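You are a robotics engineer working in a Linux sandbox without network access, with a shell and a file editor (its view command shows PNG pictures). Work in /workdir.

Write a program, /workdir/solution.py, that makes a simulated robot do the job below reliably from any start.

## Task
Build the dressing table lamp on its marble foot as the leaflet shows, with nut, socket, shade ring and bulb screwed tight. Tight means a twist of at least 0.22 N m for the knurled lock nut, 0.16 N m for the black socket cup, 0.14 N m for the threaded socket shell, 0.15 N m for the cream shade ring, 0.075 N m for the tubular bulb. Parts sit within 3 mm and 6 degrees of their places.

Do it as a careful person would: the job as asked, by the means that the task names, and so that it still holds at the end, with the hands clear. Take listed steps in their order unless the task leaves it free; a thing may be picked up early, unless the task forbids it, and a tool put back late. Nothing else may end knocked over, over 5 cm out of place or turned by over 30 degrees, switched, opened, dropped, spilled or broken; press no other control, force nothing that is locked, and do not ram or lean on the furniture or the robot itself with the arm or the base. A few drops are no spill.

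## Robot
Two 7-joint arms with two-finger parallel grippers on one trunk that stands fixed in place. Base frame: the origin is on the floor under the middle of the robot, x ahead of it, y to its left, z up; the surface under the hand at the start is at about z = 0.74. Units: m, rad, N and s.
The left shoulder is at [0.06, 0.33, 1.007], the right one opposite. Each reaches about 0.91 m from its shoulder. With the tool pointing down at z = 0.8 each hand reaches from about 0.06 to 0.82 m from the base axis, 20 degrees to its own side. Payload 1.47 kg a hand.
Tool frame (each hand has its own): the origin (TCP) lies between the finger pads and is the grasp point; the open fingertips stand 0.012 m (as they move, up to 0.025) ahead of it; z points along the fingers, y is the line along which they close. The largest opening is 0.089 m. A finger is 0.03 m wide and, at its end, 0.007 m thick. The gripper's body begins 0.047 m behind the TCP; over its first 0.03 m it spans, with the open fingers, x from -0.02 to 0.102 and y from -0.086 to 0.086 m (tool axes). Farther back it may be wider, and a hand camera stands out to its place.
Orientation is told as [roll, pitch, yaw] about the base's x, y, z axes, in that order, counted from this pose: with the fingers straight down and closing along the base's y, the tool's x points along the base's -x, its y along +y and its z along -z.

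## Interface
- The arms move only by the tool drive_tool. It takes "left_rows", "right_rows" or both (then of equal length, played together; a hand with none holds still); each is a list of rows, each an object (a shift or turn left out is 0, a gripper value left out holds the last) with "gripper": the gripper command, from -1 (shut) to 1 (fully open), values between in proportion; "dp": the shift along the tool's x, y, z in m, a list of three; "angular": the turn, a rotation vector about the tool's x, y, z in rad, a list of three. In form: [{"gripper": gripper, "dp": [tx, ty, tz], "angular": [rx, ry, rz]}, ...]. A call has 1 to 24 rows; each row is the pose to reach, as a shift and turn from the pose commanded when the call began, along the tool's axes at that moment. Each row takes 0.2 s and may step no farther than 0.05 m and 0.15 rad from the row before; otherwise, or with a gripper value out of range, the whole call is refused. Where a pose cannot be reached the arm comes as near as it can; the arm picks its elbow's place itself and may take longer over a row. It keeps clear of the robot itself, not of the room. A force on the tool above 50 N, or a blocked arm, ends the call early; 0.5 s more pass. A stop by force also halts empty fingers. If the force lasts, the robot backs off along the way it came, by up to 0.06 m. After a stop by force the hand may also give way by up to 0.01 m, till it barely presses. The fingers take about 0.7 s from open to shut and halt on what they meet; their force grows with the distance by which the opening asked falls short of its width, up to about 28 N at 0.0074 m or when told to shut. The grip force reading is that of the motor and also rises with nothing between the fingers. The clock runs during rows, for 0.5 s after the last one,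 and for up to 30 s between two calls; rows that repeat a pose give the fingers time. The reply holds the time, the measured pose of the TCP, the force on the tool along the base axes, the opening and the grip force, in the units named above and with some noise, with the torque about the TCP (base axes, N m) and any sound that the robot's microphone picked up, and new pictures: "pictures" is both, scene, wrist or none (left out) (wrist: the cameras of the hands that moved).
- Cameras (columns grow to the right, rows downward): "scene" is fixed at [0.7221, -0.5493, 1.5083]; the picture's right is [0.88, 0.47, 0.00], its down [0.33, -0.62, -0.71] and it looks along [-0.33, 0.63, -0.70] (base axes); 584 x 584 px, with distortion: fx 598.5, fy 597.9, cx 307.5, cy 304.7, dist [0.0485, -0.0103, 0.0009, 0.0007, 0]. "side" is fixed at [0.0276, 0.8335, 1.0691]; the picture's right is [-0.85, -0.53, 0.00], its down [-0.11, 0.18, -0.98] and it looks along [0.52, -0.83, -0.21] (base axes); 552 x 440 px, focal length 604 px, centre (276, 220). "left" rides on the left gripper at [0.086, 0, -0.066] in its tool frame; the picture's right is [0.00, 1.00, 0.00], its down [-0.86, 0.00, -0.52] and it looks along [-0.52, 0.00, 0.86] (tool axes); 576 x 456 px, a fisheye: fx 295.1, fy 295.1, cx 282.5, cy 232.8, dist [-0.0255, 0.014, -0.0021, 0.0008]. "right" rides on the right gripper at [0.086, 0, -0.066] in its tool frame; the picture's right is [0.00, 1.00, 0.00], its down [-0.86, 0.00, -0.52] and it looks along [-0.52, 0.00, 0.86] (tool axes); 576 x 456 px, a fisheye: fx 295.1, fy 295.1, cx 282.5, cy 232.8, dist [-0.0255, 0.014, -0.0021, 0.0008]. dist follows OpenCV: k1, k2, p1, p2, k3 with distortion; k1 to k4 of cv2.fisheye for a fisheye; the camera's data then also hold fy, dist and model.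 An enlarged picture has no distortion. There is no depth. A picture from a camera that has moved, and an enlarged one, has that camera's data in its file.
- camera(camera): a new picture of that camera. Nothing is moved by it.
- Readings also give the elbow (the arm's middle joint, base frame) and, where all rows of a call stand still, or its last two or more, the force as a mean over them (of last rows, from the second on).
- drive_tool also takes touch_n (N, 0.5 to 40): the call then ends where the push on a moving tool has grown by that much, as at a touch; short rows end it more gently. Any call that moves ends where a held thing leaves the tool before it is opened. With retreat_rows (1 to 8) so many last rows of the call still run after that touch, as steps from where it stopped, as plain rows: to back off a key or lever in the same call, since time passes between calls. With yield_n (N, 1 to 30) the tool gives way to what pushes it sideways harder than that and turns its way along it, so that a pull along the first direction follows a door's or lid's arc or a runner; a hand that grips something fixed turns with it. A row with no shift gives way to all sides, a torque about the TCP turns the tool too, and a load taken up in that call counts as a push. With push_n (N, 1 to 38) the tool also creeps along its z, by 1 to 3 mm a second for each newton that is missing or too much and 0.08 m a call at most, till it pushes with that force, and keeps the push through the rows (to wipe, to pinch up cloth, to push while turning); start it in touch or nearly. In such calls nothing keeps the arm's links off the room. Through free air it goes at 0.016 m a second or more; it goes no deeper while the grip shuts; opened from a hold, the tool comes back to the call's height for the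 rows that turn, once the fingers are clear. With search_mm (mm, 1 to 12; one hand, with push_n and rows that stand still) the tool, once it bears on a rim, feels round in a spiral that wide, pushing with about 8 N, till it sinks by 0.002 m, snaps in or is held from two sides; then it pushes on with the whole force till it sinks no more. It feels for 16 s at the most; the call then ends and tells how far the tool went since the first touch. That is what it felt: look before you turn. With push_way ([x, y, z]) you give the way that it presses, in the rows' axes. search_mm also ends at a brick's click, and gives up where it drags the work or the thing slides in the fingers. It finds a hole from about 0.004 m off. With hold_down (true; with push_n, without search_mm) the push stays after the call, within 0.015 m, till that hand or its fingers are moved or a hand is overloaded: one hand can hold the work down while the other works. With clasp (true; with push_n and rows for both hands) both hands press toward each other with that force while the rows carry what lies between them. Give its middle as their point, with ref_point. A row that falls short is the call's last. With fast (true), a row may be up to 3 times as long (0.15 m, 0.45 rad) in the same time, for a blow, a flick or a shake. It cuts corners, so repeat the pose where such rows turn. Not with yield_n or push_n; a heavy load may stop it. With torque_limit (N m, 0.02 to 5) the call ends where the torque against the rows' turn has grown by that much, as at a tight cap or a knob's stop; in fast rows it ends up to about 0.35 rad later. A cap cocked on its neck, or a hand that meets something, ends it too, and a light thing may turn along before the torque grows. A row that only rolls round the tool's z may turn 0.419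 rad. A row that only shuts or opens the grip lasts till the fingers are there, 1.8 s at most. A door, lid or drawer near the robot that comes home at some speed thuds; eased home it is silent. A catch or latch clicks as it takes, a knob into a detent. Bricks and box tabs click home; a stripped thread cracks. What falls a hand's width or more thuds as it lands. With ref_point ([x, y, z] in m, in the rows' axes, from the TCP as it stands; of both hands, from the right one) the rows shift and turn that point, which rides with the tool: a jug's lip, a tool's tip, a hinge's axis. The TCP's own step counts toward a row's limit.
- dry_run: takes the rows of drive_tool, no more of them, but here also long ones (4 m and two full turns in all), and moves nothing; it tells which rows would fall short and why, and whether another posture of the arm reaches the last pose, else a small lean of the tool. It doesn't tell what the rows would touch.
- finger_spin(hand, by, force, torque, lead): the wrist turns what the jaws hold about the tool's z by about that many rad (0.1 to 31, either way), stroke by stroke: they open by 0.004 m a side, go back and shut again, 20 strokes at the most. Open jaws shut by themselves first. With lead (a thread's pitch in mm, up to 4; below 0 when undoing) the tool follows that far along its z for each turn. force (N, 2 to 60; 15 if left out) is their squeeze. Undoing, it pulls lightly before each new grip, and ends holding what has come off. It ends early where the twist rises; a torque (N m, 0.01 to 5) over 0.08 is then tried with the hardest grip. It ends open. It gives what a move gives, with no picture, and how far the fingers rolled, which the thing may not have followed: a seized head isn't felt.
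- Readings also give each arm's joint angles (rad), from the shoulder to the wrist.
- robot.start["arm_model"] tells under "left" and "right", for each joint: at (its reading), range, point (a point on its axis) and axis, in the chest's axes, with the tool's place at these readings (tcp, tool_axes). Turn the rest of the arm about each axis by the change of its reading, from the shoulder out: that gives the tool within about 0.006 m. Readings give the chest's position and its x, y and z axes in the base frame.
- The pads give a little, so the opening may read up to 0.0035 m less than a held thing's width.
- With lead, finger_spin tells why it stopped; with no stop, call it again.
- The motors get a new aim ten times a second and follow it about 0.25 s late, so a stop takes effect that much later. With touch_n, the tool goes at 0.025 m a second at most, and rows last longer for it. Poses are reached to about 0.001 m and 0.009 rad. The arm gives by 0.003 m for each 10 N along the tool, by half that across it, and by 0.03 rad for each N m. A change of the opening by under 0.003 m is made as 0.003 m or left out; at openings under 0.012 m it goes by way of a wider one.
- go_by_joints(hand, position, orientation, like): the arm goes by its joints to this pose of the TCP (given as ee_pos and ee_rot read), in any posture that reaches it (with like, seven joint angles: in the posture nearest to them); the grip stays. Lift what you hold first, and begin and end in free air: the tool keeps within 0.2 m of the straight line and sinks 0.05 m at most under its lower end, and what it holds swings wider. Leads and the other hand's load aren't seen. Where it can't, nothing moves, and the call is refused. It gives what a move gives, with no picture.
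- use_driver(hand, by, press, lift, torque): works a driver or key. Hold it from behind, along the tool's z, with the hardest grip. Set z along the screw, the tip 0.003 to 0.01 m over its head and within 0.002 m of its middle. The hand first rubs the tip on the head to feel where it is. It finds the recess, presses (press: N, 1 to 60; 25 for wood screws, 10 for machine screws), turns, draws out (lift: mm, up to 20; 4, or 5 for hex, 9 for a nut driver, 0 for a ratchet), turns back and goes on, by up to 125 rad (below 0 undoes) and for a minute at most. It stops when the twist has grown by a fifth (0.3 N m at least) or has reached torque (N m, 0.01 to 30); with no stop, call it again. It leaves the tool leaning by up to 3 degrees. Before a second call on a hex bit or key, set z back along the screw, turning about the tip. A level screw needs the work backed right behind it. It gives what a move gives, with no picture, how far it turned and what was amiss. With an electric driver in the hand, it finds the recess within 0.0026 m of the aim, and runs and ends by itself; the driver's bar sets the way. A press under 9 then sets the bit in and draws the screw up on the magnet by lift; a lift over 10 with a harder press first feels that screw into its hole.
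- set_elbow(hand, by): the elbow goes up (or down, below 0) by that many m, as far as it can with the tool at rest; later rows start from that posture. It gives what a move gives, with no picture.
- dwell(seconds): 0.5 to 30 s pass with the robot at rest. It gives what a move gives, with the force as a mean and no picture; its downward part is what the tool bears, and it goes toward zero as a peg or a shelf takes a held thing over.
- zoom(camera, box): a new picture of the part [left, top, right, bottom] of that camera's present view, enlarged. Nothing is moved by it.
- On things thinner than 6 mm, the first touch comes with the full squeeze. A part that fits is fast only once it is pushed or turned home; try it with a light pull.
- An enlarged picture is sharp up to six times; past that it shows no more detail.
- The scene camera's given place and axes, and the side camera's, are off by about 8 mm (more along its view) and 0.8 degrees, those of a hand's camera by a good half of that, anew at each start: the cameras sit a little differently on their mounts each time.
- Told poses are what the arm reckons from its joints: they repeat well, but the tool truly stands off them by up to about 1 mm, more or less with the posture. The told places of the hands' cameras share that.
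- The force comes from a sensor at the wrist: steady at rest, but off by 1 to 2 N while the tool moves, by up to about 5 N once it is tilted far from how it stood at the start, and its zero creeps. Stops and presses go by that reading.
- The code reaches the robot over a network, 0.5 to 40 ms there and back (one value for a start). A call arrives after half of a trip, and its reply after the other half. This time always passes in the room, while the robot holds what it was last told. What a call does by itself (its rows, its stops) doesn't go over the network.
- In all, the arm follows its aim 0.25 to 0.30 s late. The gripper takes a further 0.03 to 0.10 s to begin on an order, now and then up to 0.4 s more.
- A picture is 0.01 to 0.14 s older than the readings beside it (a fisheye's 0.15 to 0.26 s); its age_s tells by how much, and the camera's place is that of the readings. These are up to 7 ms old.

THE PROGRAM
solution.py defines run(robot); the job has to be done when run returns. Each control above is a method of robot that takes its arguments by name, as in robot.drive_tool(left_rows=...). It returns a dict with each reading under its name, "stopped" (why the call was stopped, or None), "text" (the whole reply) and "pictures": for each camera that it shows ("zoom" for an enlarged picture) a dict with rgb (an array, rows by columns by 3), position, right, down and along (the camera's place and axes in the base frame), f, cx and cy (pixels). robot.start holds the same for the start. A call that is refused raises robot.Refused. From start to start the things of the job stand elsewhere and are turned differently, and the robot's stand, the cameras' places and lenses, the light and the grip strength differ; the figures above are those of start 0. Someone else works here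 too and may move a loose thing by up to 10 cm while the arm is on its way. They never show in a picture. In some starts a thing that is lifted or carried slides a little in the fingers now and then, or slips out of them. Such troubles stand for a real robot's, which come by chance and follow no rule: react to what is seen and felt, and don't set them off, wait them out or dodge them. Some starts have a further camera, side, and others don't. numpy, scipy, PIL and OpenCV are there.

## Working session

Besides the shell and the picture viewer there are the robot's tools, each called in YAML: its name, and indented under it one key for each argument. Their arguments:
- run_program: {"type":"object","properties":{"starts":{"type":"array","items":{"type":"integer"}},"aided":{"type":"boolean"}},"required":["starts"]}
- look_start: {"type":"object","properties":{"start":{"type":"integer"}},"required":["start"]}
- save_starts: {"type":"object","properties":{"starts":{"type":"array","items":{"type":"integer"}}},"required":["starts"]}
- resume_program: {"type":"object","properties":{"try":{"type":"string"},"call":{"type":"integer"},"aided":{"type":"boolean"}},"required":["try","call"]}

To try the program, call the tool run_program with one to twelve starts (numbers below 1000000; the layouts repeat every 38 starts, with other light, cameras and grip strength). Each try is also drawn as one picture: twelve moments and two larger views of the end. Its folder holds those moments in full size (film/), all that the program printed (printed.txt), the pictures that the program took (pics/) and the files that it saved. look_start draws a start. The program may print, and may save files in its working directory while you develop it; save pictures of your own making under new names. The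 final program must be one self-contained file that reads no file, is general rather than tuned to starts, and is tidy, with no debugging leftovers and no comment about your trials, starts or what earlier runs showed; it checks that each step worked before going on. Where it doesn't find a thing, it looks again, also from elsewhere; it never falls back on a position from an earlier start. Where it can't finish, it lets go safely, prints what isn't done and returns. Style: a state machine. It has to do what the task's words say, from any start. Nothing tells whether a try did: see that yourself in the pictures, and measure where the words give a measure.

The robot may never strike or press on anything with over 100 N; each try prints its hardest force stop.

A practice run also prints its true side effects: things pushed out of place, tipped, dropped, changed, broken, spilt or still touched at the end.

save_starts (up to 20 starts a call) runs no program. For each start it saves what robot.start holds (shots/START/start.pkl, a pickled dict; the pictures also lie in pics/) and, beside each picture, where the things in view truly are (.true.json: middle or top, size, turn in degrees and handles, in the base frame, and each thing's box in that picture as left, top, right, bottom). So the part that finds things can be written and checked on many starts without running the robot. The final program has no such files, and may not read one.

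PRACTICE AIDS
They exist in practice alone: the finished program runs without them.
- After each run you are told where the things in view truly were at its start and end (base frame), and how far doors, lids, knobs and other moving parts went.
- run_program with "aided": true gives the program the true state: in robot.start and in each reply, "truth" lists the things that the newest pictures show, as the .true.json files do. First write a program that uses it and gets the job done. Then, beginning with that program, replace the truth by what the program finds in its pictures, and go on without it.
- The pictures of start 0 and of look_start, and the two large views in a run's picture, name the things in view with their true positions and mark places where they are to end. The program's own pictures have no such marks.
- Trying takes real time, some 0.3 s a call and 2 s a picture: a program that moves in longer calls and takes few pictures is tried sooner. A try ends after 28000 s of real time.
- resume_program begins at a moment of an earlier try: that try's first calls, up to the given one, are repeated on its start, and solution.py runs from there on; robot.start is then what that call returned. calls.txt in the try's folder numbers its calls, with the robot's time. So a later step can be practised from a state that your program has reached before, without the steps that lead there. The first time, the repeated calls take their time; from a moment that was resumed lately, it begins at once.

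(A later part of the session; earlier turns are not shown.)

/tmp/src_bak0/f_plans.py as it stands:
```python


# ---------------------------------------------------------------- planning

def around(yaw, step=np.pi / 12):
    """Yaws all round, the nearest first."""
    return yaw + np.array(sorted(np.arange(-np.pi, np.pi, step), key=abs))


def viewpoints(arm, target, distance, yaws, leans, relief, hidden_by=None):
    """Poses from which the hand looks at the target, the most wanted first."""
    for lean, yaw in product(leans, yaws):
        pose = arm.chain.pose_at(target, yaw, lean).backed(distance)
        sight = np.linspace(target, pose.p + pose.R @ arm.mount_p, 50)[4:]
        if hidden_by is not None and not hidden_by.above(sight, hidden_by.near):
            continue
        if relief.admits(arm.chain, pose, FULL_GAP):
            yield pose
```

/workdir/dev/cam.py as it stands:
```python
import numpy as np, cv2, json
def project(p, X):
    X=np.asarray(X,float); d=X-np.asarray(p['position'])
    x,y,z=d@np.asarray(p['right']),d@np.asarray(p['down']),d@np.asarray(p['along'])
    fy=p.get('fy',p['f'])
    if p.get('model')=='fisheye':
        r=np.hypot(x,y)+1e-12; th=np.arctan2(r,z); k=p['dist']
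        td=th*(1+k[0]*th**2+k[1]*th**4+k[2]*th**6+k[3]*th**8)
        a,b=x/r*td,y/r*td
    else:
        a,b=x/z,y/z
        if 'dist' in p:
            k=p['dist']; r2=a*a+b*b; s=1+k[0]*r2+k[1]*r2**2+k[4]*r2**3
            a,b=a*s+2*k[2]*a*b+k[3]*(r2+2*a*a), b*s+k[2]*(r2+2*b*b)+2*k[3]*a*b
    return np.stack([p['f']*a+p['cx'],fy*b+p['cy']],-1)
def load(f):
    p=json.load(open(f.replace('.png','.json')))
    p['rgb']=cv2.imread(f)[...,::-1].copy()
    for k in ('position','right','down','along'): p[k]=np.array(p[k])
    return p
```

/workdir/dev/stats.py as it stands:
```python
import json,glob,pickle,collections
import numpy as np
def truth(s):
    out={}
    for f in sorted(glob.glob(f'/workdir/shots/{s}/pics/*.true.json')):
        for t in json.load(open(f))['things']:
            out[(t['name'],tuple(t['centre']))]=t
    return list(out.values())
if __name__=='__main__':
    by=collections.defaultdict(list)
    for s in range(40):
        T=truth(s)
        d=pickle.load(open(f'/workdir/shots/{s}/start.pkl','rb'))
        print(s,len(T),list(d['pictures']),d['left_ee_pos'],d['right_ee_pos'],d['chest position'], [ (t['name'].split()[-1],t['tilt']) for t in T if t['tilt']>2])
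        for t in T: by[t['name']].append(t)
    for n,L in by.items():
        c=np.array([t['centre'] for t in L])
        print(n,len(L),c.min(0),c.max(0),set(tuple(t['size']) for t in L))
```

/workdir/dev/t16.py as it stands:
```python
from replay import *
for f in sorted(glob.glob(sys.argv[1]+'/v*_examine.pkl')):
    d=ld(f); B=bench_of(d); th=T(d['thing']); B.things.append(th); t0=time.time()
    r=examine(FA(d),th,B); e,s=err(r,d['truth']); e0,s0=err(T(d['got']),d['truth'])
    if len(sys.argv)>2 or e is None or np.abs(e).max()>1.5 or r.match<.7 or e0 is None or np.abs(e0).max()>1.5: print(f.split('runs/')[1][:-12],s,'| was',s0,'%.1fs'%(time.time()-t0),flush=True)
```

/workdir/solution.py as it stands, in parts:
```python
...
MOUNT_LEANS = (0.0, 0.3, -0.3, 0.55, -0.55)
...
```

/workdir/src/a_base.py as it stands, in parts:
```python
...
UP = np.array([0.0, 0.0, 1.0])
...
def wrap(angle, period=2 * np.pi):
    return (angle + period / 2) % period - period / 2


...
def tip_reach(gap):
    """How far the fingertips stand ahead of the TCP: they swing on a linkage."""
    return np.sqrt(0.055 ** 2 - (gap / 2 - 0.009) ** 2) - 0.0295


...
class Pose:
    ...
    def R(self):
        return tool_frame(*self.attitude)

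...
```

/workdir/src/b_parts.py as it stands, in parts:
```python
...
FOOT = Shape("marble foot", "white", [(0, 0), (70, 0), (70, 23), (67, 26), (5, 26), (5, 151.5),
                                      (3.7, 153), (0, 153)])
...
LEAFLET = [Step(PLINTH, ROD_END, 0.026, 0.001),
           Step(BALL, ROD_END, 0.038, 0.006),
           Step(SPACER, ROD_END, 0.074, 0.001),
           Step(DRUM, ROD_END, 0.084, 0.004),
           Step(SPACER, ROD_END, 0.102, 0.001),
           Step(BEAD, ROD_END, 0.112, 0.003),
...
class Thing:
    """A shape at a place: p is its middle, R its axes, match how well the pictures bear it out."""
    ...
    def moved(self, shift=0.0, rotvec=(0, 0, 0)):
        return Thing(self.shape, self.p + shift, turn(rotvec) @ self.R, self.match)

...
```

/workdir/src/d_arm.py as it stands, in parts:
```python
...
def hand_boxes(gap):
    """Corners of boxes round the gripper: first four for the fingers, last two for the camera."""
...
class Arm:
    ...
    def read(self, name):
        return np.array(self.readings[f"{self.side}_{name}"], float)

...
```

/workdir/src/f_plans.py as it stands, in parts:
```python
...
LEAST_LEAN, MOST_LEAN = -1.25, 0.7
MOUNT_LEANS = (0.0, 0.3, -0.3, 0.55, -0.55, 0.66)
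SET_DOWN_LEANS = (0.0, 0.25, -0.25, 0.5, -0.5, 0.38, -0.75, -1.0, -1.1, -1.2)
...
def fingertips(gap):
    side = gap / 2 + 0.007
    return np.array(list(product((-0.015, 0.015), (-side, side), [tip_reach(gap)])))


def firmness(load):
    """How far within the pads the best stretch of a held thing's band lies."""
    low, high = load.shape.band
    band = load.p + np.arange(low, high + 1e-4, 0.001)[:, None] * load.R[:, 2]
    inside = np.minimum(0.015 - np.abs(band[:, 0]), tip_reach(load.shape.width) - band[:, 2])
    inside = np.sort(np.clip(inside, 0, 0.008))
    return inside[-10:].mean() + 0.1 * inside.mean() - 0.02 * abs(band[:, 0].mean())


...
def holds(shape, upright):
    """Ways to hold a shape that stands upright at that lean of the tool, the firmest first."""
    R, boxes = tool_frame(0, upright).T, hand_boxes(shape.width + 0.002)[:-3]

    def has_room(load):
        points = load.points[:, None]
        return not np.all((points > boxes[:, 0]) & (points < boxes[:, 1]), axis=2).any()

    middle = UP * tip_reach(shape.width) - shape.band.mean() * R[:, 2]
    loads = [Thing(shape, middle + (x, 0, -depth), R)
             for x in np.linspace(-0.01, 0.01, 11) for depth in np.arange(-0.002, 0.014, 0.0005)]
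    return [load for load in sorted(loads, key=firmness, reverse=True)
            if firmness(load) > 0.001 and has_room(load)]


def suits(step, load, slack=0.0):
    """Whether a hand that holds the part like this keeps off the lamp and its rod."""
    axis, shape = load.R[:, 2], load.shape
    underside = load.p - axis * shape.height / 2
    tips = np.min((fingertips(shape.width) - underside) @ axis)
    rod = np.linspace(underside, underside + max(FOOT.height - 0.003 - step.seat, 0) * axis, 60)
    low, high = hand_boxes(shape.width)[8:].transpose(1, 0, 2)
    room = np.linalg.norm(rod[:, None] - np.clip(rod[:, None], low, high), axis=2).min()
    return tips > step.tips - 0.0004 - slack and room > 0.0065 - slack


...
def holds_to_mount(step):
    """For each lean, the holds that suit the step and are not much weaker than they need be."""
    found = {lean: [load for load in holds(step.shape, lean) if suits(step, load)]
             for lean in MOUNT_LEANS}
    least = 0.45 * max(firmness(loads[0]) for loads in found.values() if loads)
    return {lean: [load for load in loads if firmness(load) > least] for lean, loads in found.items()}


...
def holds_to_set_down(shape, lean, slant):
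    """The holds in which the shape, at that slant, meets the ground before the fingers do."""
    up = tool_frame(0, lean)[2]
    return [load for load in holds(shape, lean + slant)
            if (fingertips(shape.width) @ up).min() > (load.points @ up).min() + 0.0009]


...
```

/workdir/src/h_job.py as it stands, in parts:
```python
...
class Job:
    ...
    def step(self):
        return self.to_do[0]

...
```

```bash
cd /workdir/dev; export OMP_NUM_THREADS=1; sed -i 's/firmness(load) > 0.001 and/firmness(load) > 0.0008 and/; s/-0.55, 0.66)/-0.55, 0.65)/' ../src/f_plans.py; sed -i 's/.55,.66/.55,.65/' t14.py; python3 -c "
from S import *
for st in LEAFLET: print(st.shape.name,{k:(round(1000*float(firmness(v[0])),1),np.round(v[0].p*1000,1).tolist()) for k,v in holds_to_mount(st).items() if v})
"; (python3 t14.py $(seq 0 2 37) > /tmp/a.txt &  python3 t14.py $(seq 1 2 37) > /tmp/b.txt; wait); sort -n /tmp/a.txt /tmp/b.txt | cut -c1-330
```

```text
Traceback (most recent call last):
  File "<string>", line 3, in <module>
    for st in LEAFLET: print(st.shape.name,{k:(round(1000*float(firmness(v[0])),1),np.round(v[0].p*1000,1).tolist()) for k,v in holds_to_mount(st).items() if v})
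                                                                                                                                ~~~~~~~~~~~~~~^^^^
  File "/workdir/src/f_plans.py", line 123, in holds_to_mount
    least = 0.45 * max(firmness(loads[0]) for loads in found.values() if loads)
                   ~~~^^^^^^^^^^^^^^^^^^^^^^^^^^^^^^^^^^^^^^^^^^^^^^^^^^^^^^^^^
ValueError: max() iterable argument is empty
Traceback (most recent call last):
  File "/workdir/dev/t14.py", line 10, in <module>
    g=plan_grasp(B,arms,st,th,[])
  File "/workdir/src/f_plans.py", line 262, in plan_grasp
    grasp = way(planner, thing)
  File "/workdir/src/f_plans.py", line 200, in to_lamp
    for (upright, loads), arm in product(holds_to_mount(self.step).items(),
                                         ~~~~~~~~~~~~~~^^^^^^^^^^^
  File "/workdir/src/f_plans.py", line 123, in holds_to_mount
    least = 0.45 * max(firmness(loads[0]) for loads in found.values() if loads)
                   ~~~^^^^^^^^^^^^^^^^^^^^^^^^^^^^^^^^^^^^^^^^^^^^^^^^^^^^^^^^^
ValueError: max() iterable argument is empty
Traceback (most recent call last):
  File "/workdir/dev/t14.py", line 10, in <module>
    g=plan_grasp(B,arms,st,th,[])
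  File "/workdir/src/f_plans.py", line 262, in plan_grasp
    grasp = way(planner, thing)
  File "/workdir/src/f_plans.py", line 200, in to_lamp
    for (upright, loads), arm in product(holds_to_mount(self.step).items(),
                                         ~~~~~~~~~~~~~~^^^^^^^^^^^
  File "/workdir/src/f_plans.py", line 123, in holds_to_mount
    least = 0.45 * max(firmness(loads[0]) for loads in found.values() if loads)
                   ~~~^^^^^^^^^^^^^^^^^^^^^^^^^^^^^^^^^^^^^^^^^^^^^^^^^^^^^^^^^
ValueError: max() iterable argument is empty
```

```bash
cd /workdir; cat > dev/ed.py <<'E'
def edit(p,*pairs):
    p=p if p.startswith('/') else '/workdir/src/'+p
    s=open(p).read()
    for a,b in pairs:
        assert s.count(a)==1,(p,a,s.count(a)); s=s.replace(a,b)
    open(p,'w').write(s)
E
cd dev; python3 - <<'E'
from ed import edit
edit('f_plans.py',('''    middle = UP * tip_reach(shape.width) - shape.band.mean() * R[:, 2]
    loads = [Thing(shape, middle + (x, 0, -depth), R)
             for x in np.linspace(-0.01, 0.01, 11) for depth in np.arange(-0.002, 0.014, 0.0005)]
''','''    def hold(x, depth):
        load = Thing(shape, (x, 0, tip_reach(shape.width) - depth) - shape.band.mean() * R[:, 2], R)
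        return load.moved(R[:, 2] * wrap(tips_over_underside(load), 0.0005))

    loads = [hold(x, depth) for x in np.linspace(-0.01, 0.01, 11)
             for depth in np.arange(-0.002, 0.014, 0.0005)]
'''),('''def firmness(load):''','''def tips_over_underside(load):
    return np.min((fingertips(load.shape.width) - load.p) @ load.R[:, 2]) + load.shape.height / 2


def firmness(load):'''),('''    tips = np.min((fingertips(shape.width) - underside) @ axis)
''',''),('return tips > step.tips - 0.0004 - slack','return tips_over_underside(load) > step.tips - 0.0001 - slack'),
('min() + 0.0009]','min() + 0.0009]'))
E
export OMP_NUM_THREADS=1; python3 -c "
from S import *
for st in LEAFLET: print(st.shape.name,{k:(round(1000*float(firmness(v[0])),1),np.round(v[0].p*1000,1).tolist()) for k,v in holds_to_mount(st).items() if v})
" && (python3 t14.py $(seq 0 2 37) > /tmp/a.txt &  python3 t14.py $(seq 1 2 37) > /tmp/b.txt; wait); sort -n /tmp/a.txt /tmp/b.txt | cut -c1-330
```

```text
Traceback (most recent call last):
  File "<string>", line 3, in <module>
    for st in LEAFLET: print(st.shape.name,{k:(round(1000*float(firmness(v[0])),1),np.round(v[0].p*1000,1).tolist()) for k,v in holds_to_mount(st).items() if v})
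                                                                                                                                ~~~~~~~~~~~~~~^^^^
  File "/workdir/src/f_plans.py", line 129, in holds_to_mount
    least = 0.45 * max(firmness(loads[0]) for loads in found.values() if loads)
                   ~~~^^^^^^^^^^^^^^^^^^^^^^^^^^^^^^^^^^^^^^^^^^^^^^^^^^^^^^^^^
ValueError: max() iterable argument is empty
```

```bash
cd /workdir/dev; export OMP_NUM_THREADS=1; python3 -c "
from S import *
st=LEAFLET[0]
for lean in (0.55,0.6,0.63,0.65,0.7):
    L=holds(st.shape,lean); out=[]
    for load in L:
        axis=load.R[:,2]; u=load.p-axis*st.shape.height/2
        tips=tips_over_underside(load)
        rod=np.linspace(u,u+max(FOOT.height-0.003-st.seat,0)*axis,60)
        low,high=hand_boxes(st.shape.width)[8:].transpose(1,0,2)
        room=np.linalg.norm(rod[:,None]-np.clip(rod[:,None],low,high),axis=2).min()
        if tips>0.0004: out.append((round(1000*float(firmness(load)),2),round(float(tips)*1000,2),round(float(room)*1000,1),np.round(load.p*1000,1).tolist()))
    print(lean,len(L),out[:4])
for st in LEAFLET:
    print(st.shape.name,[lean for lean in MOUNT_LEANS if any(suits(st,l) for l in holds(st.shape,lean))])
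"
```

```text
0.55 308 [(1.49, 0.5, 0.8, [8.9, 0.0, 21.4]), (1.13, 1.0, 1.4, [9.0, 0.0, 22.0]), (0.81, 0.5, 2.0, [7.0, 0.0, 22.6])]
0.6 307 [(1.35, 0.5, 4.3, [9.0, 0.0, 21.6]), (0.99, 1.0, 4.8, [9.0, 0.0, 22.2]), (0.9, 1.0, 5.0, [8.8, 0.0, 22.4])]
0.63 307 [(1.17, 0.5, 7.2, [8.7, 0.0, 21.9]), (0.82, 1.0, 7.7, [8.8, 0.0, 22.5])]
0.65 304 [(1.12, 0.5, 9.3, [8.7, 0.0, 22.0])]
0.7 304 [(0.99, 0.5, 15.1, [8.8, 0.0, 22.2])]
brass plinth []
teal ball [0.3, 0.55, -0.55, 0.65]
brass spacer [0.55, -0.55, 0.65]
walnut drum [0.0, 0.3, -0.3, 0.55, -0.55, 0.65]
brass spacer [0.0, 0.3, -0.3, 0.55, -0.55, 0.65]
pink bead [0.0, 0.3, -0.3, 0.55, -0.55, 0.65]
lock nut [0.0, 0.3, -0.3, 0.55, -0.55, 0.65]
socket cup [0.0, 0.3, -0.3, 0.55, -0.55, 0.65]
porcelain core [0.0, 0.3, -0.3, 0.55, -0.55, 0.65]
socket shell [0.0, 0.3, -0.3, 0.55, -0.55, 0.65]
gallery dish [0.0, 0.3, -0.3, 0.55, -0.55, 0.65]
shade ring [0.0, 0.3, -0.3]
bulb [0.0, 0.3, -0.3, 0.55, -0.55, 0.65]
glass chimney [0.0, 0.3, -0.3, 0.55, -0.55, 0.65]
brass crown [0.0, 0.3, -0.3, 0.55, -0.55, 0.65]
```

```bash
cd /workdir/dev; export OMP_NUM_THREADS=1; python3 - <<'E'
from ed import edit
edit('f_plans.py',('np.linspace(-0.01, 0.01, 11)','np.linspace(-0.01, 0.01, 21)'),('firmness(load) > 0.0008','firmness(load) > 0.0006'),('[:50:7]','[:100:14]'),('-0.55, 0.65)','-0.55, 0.64)'))
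E
sed -i 's/.55,.65/.55,.64/' t14.py; python3 -c "
from S import *
for st in LEAFLET: print(st.shape.name,{k:(round(1000*float(firmness(v[0])),1),np.round(v[0].p*1000,1).tolist()) for k,v in holds_to_mount(st).items() if v})
" | cut -c1-250 && (python3 t14.py $(seq 0 2 37) > /tmp/a.txt &  python3 t14.py $(seq 1 2 37) > /tmp/b.txt; wait); sort -n /tmp/a.txt /tmp/b.txt | cut -c1-330
```

```text
brass plinth {0.64: (0.8, [8.8, 0.0, 22.6])}
teal ball {0.3: (4.4, [-10.0, 0.0, 18.1]), 0.55: (8.4, [6.0, 0.0, 14.4]), -0.55: (5.4, [-1.0, 0.0, 18.0]), 0.64: (8.3, [6.1, 0.0, 14.6])}
brass spacer {0.55: (1.9, [9.9, 0.0, 23.8]), -0.55: (1.9, [-9.9, 0.0, 23.8]), 0.64: (1.7, [10.1, 0.0, 24.0])}
walnut drum {0.0: (7.0, [0.0, 0.0, 18.9]), 0.3: (5.5, [9.0, 0.0, 20.6]), -0.3: (5.5, [-9.0, 0.0, 20.6]), 0.55: (5.0, [10.1, 0.0, 21.1]), -0.55: (5.0, [-10.1, 0.0, 21.1]), 0.64: (4.6, [10.0, 0.0, 21.4])}
brass spacer {0.0: (4.4, [0.0, 0.0, 21.4]), 0.3: (2.8, [10.0, 0.0, 22.8]), -0.3: (2.8, [-10.0, 0.0, 22.8])}
pink bead {0.0: (8.1, [0.0, 0.0, 16.8]), 0.3: (6.6, [7.9, 0.0, 18.6]), -0.3: (6.6, [-7.9, 0.0, 18.6]), 0.55: (6.0, [8.9, 0.0, 19.2]), -0.55: (6.0, [-8.9, 0.0, 19.2]), 0.64: (5.9, [9.0, 0.0, 19.3])}
lock nut {0.0: (4.8, [0.0, 0.0, 21.3]), 0.3: (3.2, [10.0, 0.0, 22.6]), -0.3: (3.2, [-10.0, 0.0, 22.6]), 0.55: (2.3, [9.9, 0.0, 23.7]), -0.55: (2.3, [-9.9, 0.0, 23.7])}
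socket cup {0.0: (5.7, [0.0, 0.0, 21.1]), 0.3: (4.0, [9.3, 0.0, 22.6]), -0.3: (4.0, [-9.3, 0.0, 22.6]), 0.55: (3.4, [10.6, 0.0, 23.1]), -0.55: (3.4, [-10.6, 0.0, 23.1]), 0.64: (3.0, [10.6, 0.0, 23.3])}
porcelain core {0.0: (8.7, [0.0, 0.0, 20.5]), 0.3: (8.5, [2.1, 0.0, 24.2]), -0.3: (8.5, [-2.1, 0.0, 24.2]), 0.55: (8.5, [9.6, 0.0, 22.9]), -0.55: (8.5, [-9.6, 0.0, 22.9]), 0.64: (8.5, [11.2, 0.0, 22.1])}
socket shell {0.0: (8.7, [0.0, 0.0, 19.3]), 0.3: (8.5, [1.8, 0.0, 23.1]), -0.3: (8.5, [-1.8, 0.0, 23.1]), 0.55: (8.5, [9.1, 0.0, 21.9]), -0.55: (8.5, [-9.1, 0.0, 21.9]), 0.64: (8.5, [10.6, 0.0, 21.1])}
gallery dish {0.0: (4.8, [0.0, 0.0, 18.1]), 0.3: (3.2, [10.0, 0.0, 19.5]), -0.3: (3.2, [-10.0, 0.0, 19.5]), 0.55: (2.3, [9.9, 0.0, 20.5]), -0.55: (2.3, [-9.9, 0.0, 20.5])}
shade ring {0.0: (4.6, [0.0, 0.0, 24.9]), 0.3: (2.9, [10.0, 0.0, 26.5]), -0.3: (2.9, [-10.0, 0.0, 26.5])}
bulb {0.0: (8.6, [0.0, 0.0, 25.5]), 0.3: (8.5, [3.4, 0.0, 29.0]), -0.3: (8.5, [-3.4, 0.0, 29.0]), 0.55: (8.4, [13.0, 0.0, 26.7]), -0.55: (8.4, [-13.0, 0.0, 26.7]), 0.64: (8.4, [13.9, 0.0, 26.3])}
glass chimney {0.0: (8.6, [0.0, 0.0, 30.9]), 0.3: (8.5, [5.8, 0.0, 34.1]), -0.3: (8.5, [-5.8, 0.0, 34.1]), 0.55: (8.4, [11.2, 0.0, 34.5]), -0.55: (8.4, [-11.2, 0.0, 34.5]), 0.64: (8.4, [17.8, 0.0, 30.7])}
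brass crown {0.0: (6.0, [0.0, 0.0, 26.0]), 0.3: (4.4, [10.7, 0.0, 27.3]), -0.3: (4.4, [-10.7, 0.0, 27.3]), 0.55: (3.8, [13.0, 0.0, 27.3]), -0.55: (3.8, [-13.0, 0.0, 27.3]), 0.64: (3.4, [13.3, 0.0, 27.4])}
0 22s ball [l t0 l0.30 r0.00 f4.4 o16 0.9s]; spacer [l t36 l0.42 r0.00 f4.5 o16>0.50 4.1s]; core [l t90 l0.57 r-0.00 f5.8 o16>-1.00 1.9s] [l t0 l0.30 r0.00 f8.5 o16 0.2s]; dish [r t14 l0.09 r-0.12 f6.1 o16>0.00 4.6s]
1 30s ball [l t0 l0.30 r0.00 f4.4 o16 1.0s]; drum [l t0 l0.30 r0.00 f5.5 o16 1.0s]; spacer [l t25 l-0.11 r-0.00 f5.9 o16>-0.25 4.3s]; cup [r t180 l0.37 r0.00 f5.6 o16>-1.20 3.3s] [l t90 l0.37 r-0.00 f8.2 o16>-1.20 0.9s]; dish [r t18 l0.31 r-0.00 f4.8 o16>0.00 4.6s]; ring [r t21 l0.12 r-0.00 f8.3 o16>-0.25 4.3s]; chimney [r t90 l
2 6s ball [l t0 l0.30 r0.00 f4.4 o16 0.1s]; cup [r t180 l0.37 r0.00 f5.6 o16>-1.20 3.2s] [l t90 l0.47 r-0.00 f7.5 o16>-1.10 0.2s]; dish [r t0 l0.30 r0.00 f3.2 o16 0.1s]; crown [r t18 l0.04 r-0.16 f8.5 o16>-0.25 1.4s]
3 1s ball [l t0 l0.30 r0.00 f4.4 o16 0.1s]
4 2s ball [l t0 l0.30 r0.00 f4.4 o16 0.1s]; dish [r t11 l0.15 r-0.15 f4.7 o16>0.00 0.7s]
5 15s plinth [r t24 l0.14 r-0.11 f4.8 o16>0.25 4.2s]; ball [l t17 l0.05 r-0.00 f8.8 o16>-0.25 1.5s] [l t0 l0.30 r0.00 f4.4 o16 0.1s]; drum [l t25 l0.20 r-0.00 f6.8 o16>-0.25 5.2s]; spacer [l t27 l-0.06 r-0.00 f5.9 o16>-0.25 0.6s]; ring [r t18 l0.22 r-0.23 f7.9 o16>0.00 1.5s]; chimney [r t90 l0.55 r-0.31 f8.3 o16>-1.00 0.2s]
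6 6s ball [l t0 l0.30 r0.00 f4.4 o16 0.1s]; cup [r t180 l0.47 r0.00 f4.5 o16>-1.10 0.3s] [l t90 l0.47 r-0.00 f7.5 o16>-1.10 0.2s]; shell [r t96 l-0.10 r0.00 f8.7 o16>0.00 3.6s] [l t90 l-1.07 r0.00 f8.5 o16>0.50 0.2s]; dish [l t0 l0.30 r0.00 f3.2 o16 0.3s]
7 5s ball [l t17 l0.05 r-0.00 f8.7 o16>-0.25 0.5s] [l t0 l0.30 r0.00 f4.4 o16 0.1s]; spacer [r t50 l0.09 r-0.00 f4.8 o16>-0.25 0.4s]; dish [r t18 l-0.63 r0.00 f6.8 o16>0.00 0.8s]; crown [l t15 l0.03 r-0.00 f8.5 o16>-0.25 1.5s]
8 3s ball [l t0 l0.30 r0.00 f4.4 o16 0.1s]; spacer [l t38 l0.03 r-0.16 f4.8 o16>0.38 0.5s]; bead [l t22 l-0.10 r-0.00 f7.5 o16>-0.50 1.4s]
9 1s ball [l t0 l0.30 r0.00 f4.4 o16 0.1s]
10 2s ball [l t0 l0.30 r0.00 f4.4 o16 0.1s]; spacer [l t36 l-0.17 r-0.00 f5.4 o16>-0.50 0.6s]; cup [r t180 l0.37 r0.00 f5.6 o16>-1.20 0.3s] [l t90 l0.37 r-0.00 f8.2 o16>-1.20 0.1s]
11 2s ball [l t21 l-0.13 r-0.00 f8.8 o16>-0.50 0.4s] [l t0 l0.30 r0.00 f4.4 o16 0.1s]; cup [l t0 l0.30 r0.00 f4.0 o16 0.2s]; crown [r t27 l-0.01 r-0.00 f8.8 o16>-0.50 0.4s]
12 7s ball [l t0 l0.30 r0.00 f4.4 o16 0.1s]; spacer [r t36 l-0.33 r0.00 f5.0 o16>0.00 0.6s]; dish [r t14 l0.24 r-0.00 f4.8 o16>0.00 0.8s]; ring [r t21 l0.35 r-0.39 f6.5 o16>0.38 3.9s]; crown [l t26 l-0.03 r-0.00 f8.8 o16>-0.50 0.4s]
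13 3s ball [l t0 l0.30 r0.00 f4.4 o16 0.1s]; drum [l t18 l-0.19 r-0.00 f7.1 o16>-0.50 1.5s]
14 3s ball [l t0 l0.30 r0.00 f4.4 o16 0.1s]; cup [r t180 l0.47 r0.00 f4.5 o16>-1.10 0.3s] [l t90 l0.47 r-0.00 f7.5 o16>-1.10 0.2s]; core [l t90 l0.37 r-0.00 f6.8 o16>-1.20 0.2s]; shell [l t0 l0.30 r0.00 f8.5 o16 0.3s]
15 4s ball [l t0 l0.30 r0.00 f4.4 o16 0.1s]; bead [l t22 l-0.10 r-0.00 f7.5 o16>-0.50 1.3s]; dish [r t0 l0.30 r0.00 f3.2 o16 0.2s]; ring [r t19 l0.35 r-0.00 f8.6 o16>0.00 0.9s]
16 4s ball [l t0 l0.30 r0.00 f4.4 o16 0.1s]; spacer [l t50 l0.09 r-0.00 f4.8 o16>-0.25 0.4s]; cup [r t180 l0.47 r0.00 f4.5 o16>-1.10 0.3s] [l t90 l0.37 r-0.00 f8.2 o16>-1.20 0.1s]; ring [r t15 l0.02 r-0.07 f8.3 o16>-0.25 1.3s]; crown [l t15 l0.03 r-0.00 f8.8 o16>-0.25 0.5s]
17 3s ball [l t0 l0.30 r0.00 f4.4 o16 0.1s]; spacer [l t45 l-0.09 r-0.18 f5.8 o16>0.38 0.4s]; dish [r t10 l0.47 r-0.05 f5.5 o16>0.00 0.8s]; crown [l t21 l-0.12 r-0.00 f8.8 o16>-0.50 0.4s]
18 7s ball [r t0 l0.30 r0.00 f4.4 o16 0.1s]; drum [l t22 l-0.10 r-0.00 f7.1 o16>-0.50 4.9s]; core [r t90 l0.45 r0.29 f1.2 o16>-1.10 0.1s]; dish [l t0 l0.30 r0.00 f3.2 o16 0.4s]
19 3s ball [l t0 l0.30 r0.00 f4.4 o16 0.1s]; drum [l t21 l0.13 r-0.10 f7.1 o16>0.50 0.9s]; dish [r t0 l0.30 r0.00 f3.2 o16 0.2s]; crown [l t22 l-0.10 r-0.00 f8.8 o16>-0.50 0.4s]
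20 12s plinth [l t19 l0.33 r0.00 f4.4 o16>0.38 3.8s]; ball [r t24 l-0.04 r0.00 f8.8 o16>0.38 1.5s] [l t0 l0.30 r0.00 f4.4 o16 0.1s]; nut [l t19 l-0.20 r-0.00 f6.6 o15>-0.25 3.6s] [l t0 l0.30 r0.00 f3.2 o15 0.2s]; chimney [r t90 l-1.07 r0.00 f8.7 o16>0.50 1.3s]; crown [l t29 l0.01 r-0.00 f8.8 o16>-0.50 0.3s]
21 2s ball [l t0 l0.30 r0.00 f4.4 o16 0.1s]; shell [r t0 l0.30 r0.00 f8.5 o16 0.2s]; dish [r t0 l0.30 r0.00 f3.2 o16 0.2s]; crown [r t21 l0.01 r0.26 f8.8 o16>-0.25 0.5s]
22 6s ball [l t0 l0.30 r0.00 f4.4 o16 0.1s]; drum [l t15 l0.03 r-0.00 f7.5 o16>-0.25 1.2s]; spacer [r t50 l-0.34 r0.00 f5.4 o16>0.25 0.4s]; nut [r t38 l-0.11 r0.00 f4.6 o15>0.25 0.7s]; cup [r t180 l0.37 r0.00 f1.5 o16>-1.20 0.3s] [l t90 l0.37 r-0.00 f8.2 o16>-1.20 0.1s]; ring [r t24 l-0.00 r-0.42 f8.6 o16>0.00 1.3s]; chimney [r 
23 3s ball [l t18 l0.06 r-0.00 f8.8 o16>-0.25 0.4s] [r t0 l0.30 r0.00 f4.4 o16 0.1s]; spacer [r t48 l-0.29 r0.00 f5.4 o16>0.25 0.5s]; chimney [l t90 l0.36 r-0.28 f8.5 o16>-1.20 0.2s]
24 3s ball [r t0 l0.30 r0.00 f4.4 o16 0.1s]; core [r t90 l0.37 r-0.00 f6.8 o16>-1.20 0.1s]; ring [r t18 l0.31 r-0.00 f8.6 o16>0.00 1.1s]; chimney [r t90 l0.36 r-0.28 f8.6 o16>-1.20 0.2s]
25 2s ball [l t25 l-0.06 r-0.00 f8.8 o16>-0.50 0.4s] [l t0 l0.30 r0.00 f4.4 o16 0.1s]
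26 5s ball [l t0 l0.30 r0.00 f4.4 o16 0.1s]; drum [l t25 l-0.05 r-0.00 f7.1 o16>-0.50 1.3s]; ring [r t21 l0.07 r0.18 f7.4 o16>-0.25 1.8s]
27 4s plinth [r t21 l-0.23 r-0.18 f4.8 o16>-0.25 0.8s]; ball [l t0 l0.30 r0.00 f4.4 o16 0.1s]; spacer [l t35 l-0.29 r-0.00 f5.4 o16>-1.20 0.6s]; bead [l t29 l0.02 r-0.00 f5.9 o16>-0.50 0.3s]; ring [r t18 l-0.00 r-0.33 f8.4 o16>0.00 0.9s]
28 3s ball [l t0 l0.30 r0.00 f4.4 o16 0.1s]; dish [l t0 l0.30 r0.00 f3.2 o16 0.2s]; bulb [r t0 l0.30 r0.00 f8.5 o16 0.2s]; chimney [r t90 l0.40 r-0.57 f4.2 o16>-1.10 0.4s] [r t0 l0.30 r0.00 f8.5 o16 0.3s]; crown [r t22 l0.04 r0.28 f8.8 o16>-0.25 0.5s]
29 2s ball [l t0 l0.30 r0.00 f4.4 o16 0.1s]
30 4s ball [l t0 l0.30 r0.00 f4.4 o16 0.1s]; drum [l t25 l-0.06 r-0.00 f7.1 o16>-0.50 1.4s]; dish [r t14 l0.21 r-0.12 f4.8 o16>0.00 0.7s]
31 4s ball [l t0 l0.30 r0.00 f4.4 o16 0.1s]; shell [r t18 l0.40 r-0.33 f8.6 o16>0.50 1.6s]; ring [r t19 l-0.00 r-0.35 f8.6 o16>0.00 1.0s]; crown [l t15 l0.03 r-0.00 f8.7 o16>-0.25 0.4s]
32 3s ball [l t0 l0.30 r0.00 f4.4 o16 0.1s]; ring [r t14 l-0.00 r-0.26 f8.5 o16>0.00 0.9s]; crown [r t25 l-0.06 r0.11 f8.8 o16>-0.50 0.4s]
33 3s ball [l t0 l0.30 r0.00 f4.4 o16 0.1s]; spacer [l t32 l-0.22 r-0.00 f5.4 o16>-0.50 0.6s]; chimney [r t90 l-1.07 r0.00 f8.7 o16>0.50 0.2s]; crown [l t19 l0.10 r-0.00 f8.8 o16>-0.25 0.4s]
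34 3s ball [l t0 l0.30 r0.00 f4.4 o16 0.1s]; spacer [l t47 l-0.23 r-0.00 f5.4 o16>-0.50 0.4s]; ring [r t21 l-0.00 r-0.37 f8.0 o16>0.00 1.2s]
35 2s ball [l t0 l0.30 r0.00 f4.4 o16 0.1s]; bead [l t29 l0.02 r-0.00 f4.7 o16>-0.50 0.4s]; crown [l t19 l0.05 r0.17 f8.7 o16>-0.25 0.4s]
36 3s ball [r t0 l0.30 r0.00 f4.4 o16 0.1s]; spacer [l t36 l-0.42 r-0.00 f5.0 o16>-0.75 0.6s]; nut [r t37 l0.10 r-0.00 f4.9 o15>0.00 0.7s]; shell [r t17 l-0.00 r-0.30 f8.7 o16>0.00 0.3s]
37 2s ball [l t0 l0.30 r0.00 f4.4 o16 0.1s]; chimney [r t90 l0.40 r-0.57 f4.2 o16>-1.10 0.2s]
```

```bash
cd /workdir/dev; python3 - <<'E'
from ed import edit
edit('f_plans.py',('''    """For each lean, the holds that suit the step and are not much weaker than they need be."""
    found = {lean: [load for load in holds(step.shape, lean) if suits(step, load)]
             for lean in MOUNT_LEANS}
    least = 0.45 * max(firmness(loads[0]) for loads in found.values() if loads)
    return {lean: [load for load in loads if firmness(load) > least] for lean, loads in found.items()}
''','''    """Leans, the firmest first, each with the holds that suit the step and are firm enough."""
    found = {lean: [load for load in holds(step.shape, lean) if suits(step, load)]
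             for lean in MOUNT_LEANS}
    best = {lean: firmness(loads[0]) for lean, loads in found.items() if loads}
    return {lean: [load for load in found[lean] if firmness(load) > 0.45 * max(best.values())]
            for lean in sorted(best, key=lambda lean: -round(best[lean], 3))}
'''))
E
cd ..
python3 dev/build.py dev/trace.py; python3 -c "import solution"; python3 -m pyflakes solution.py 2>&1 | head; df -h /workdir | tail -1
```

```text
python3.13: No module named pyflakes
/dev/vda        252G  2.5G   79G   4% /
```

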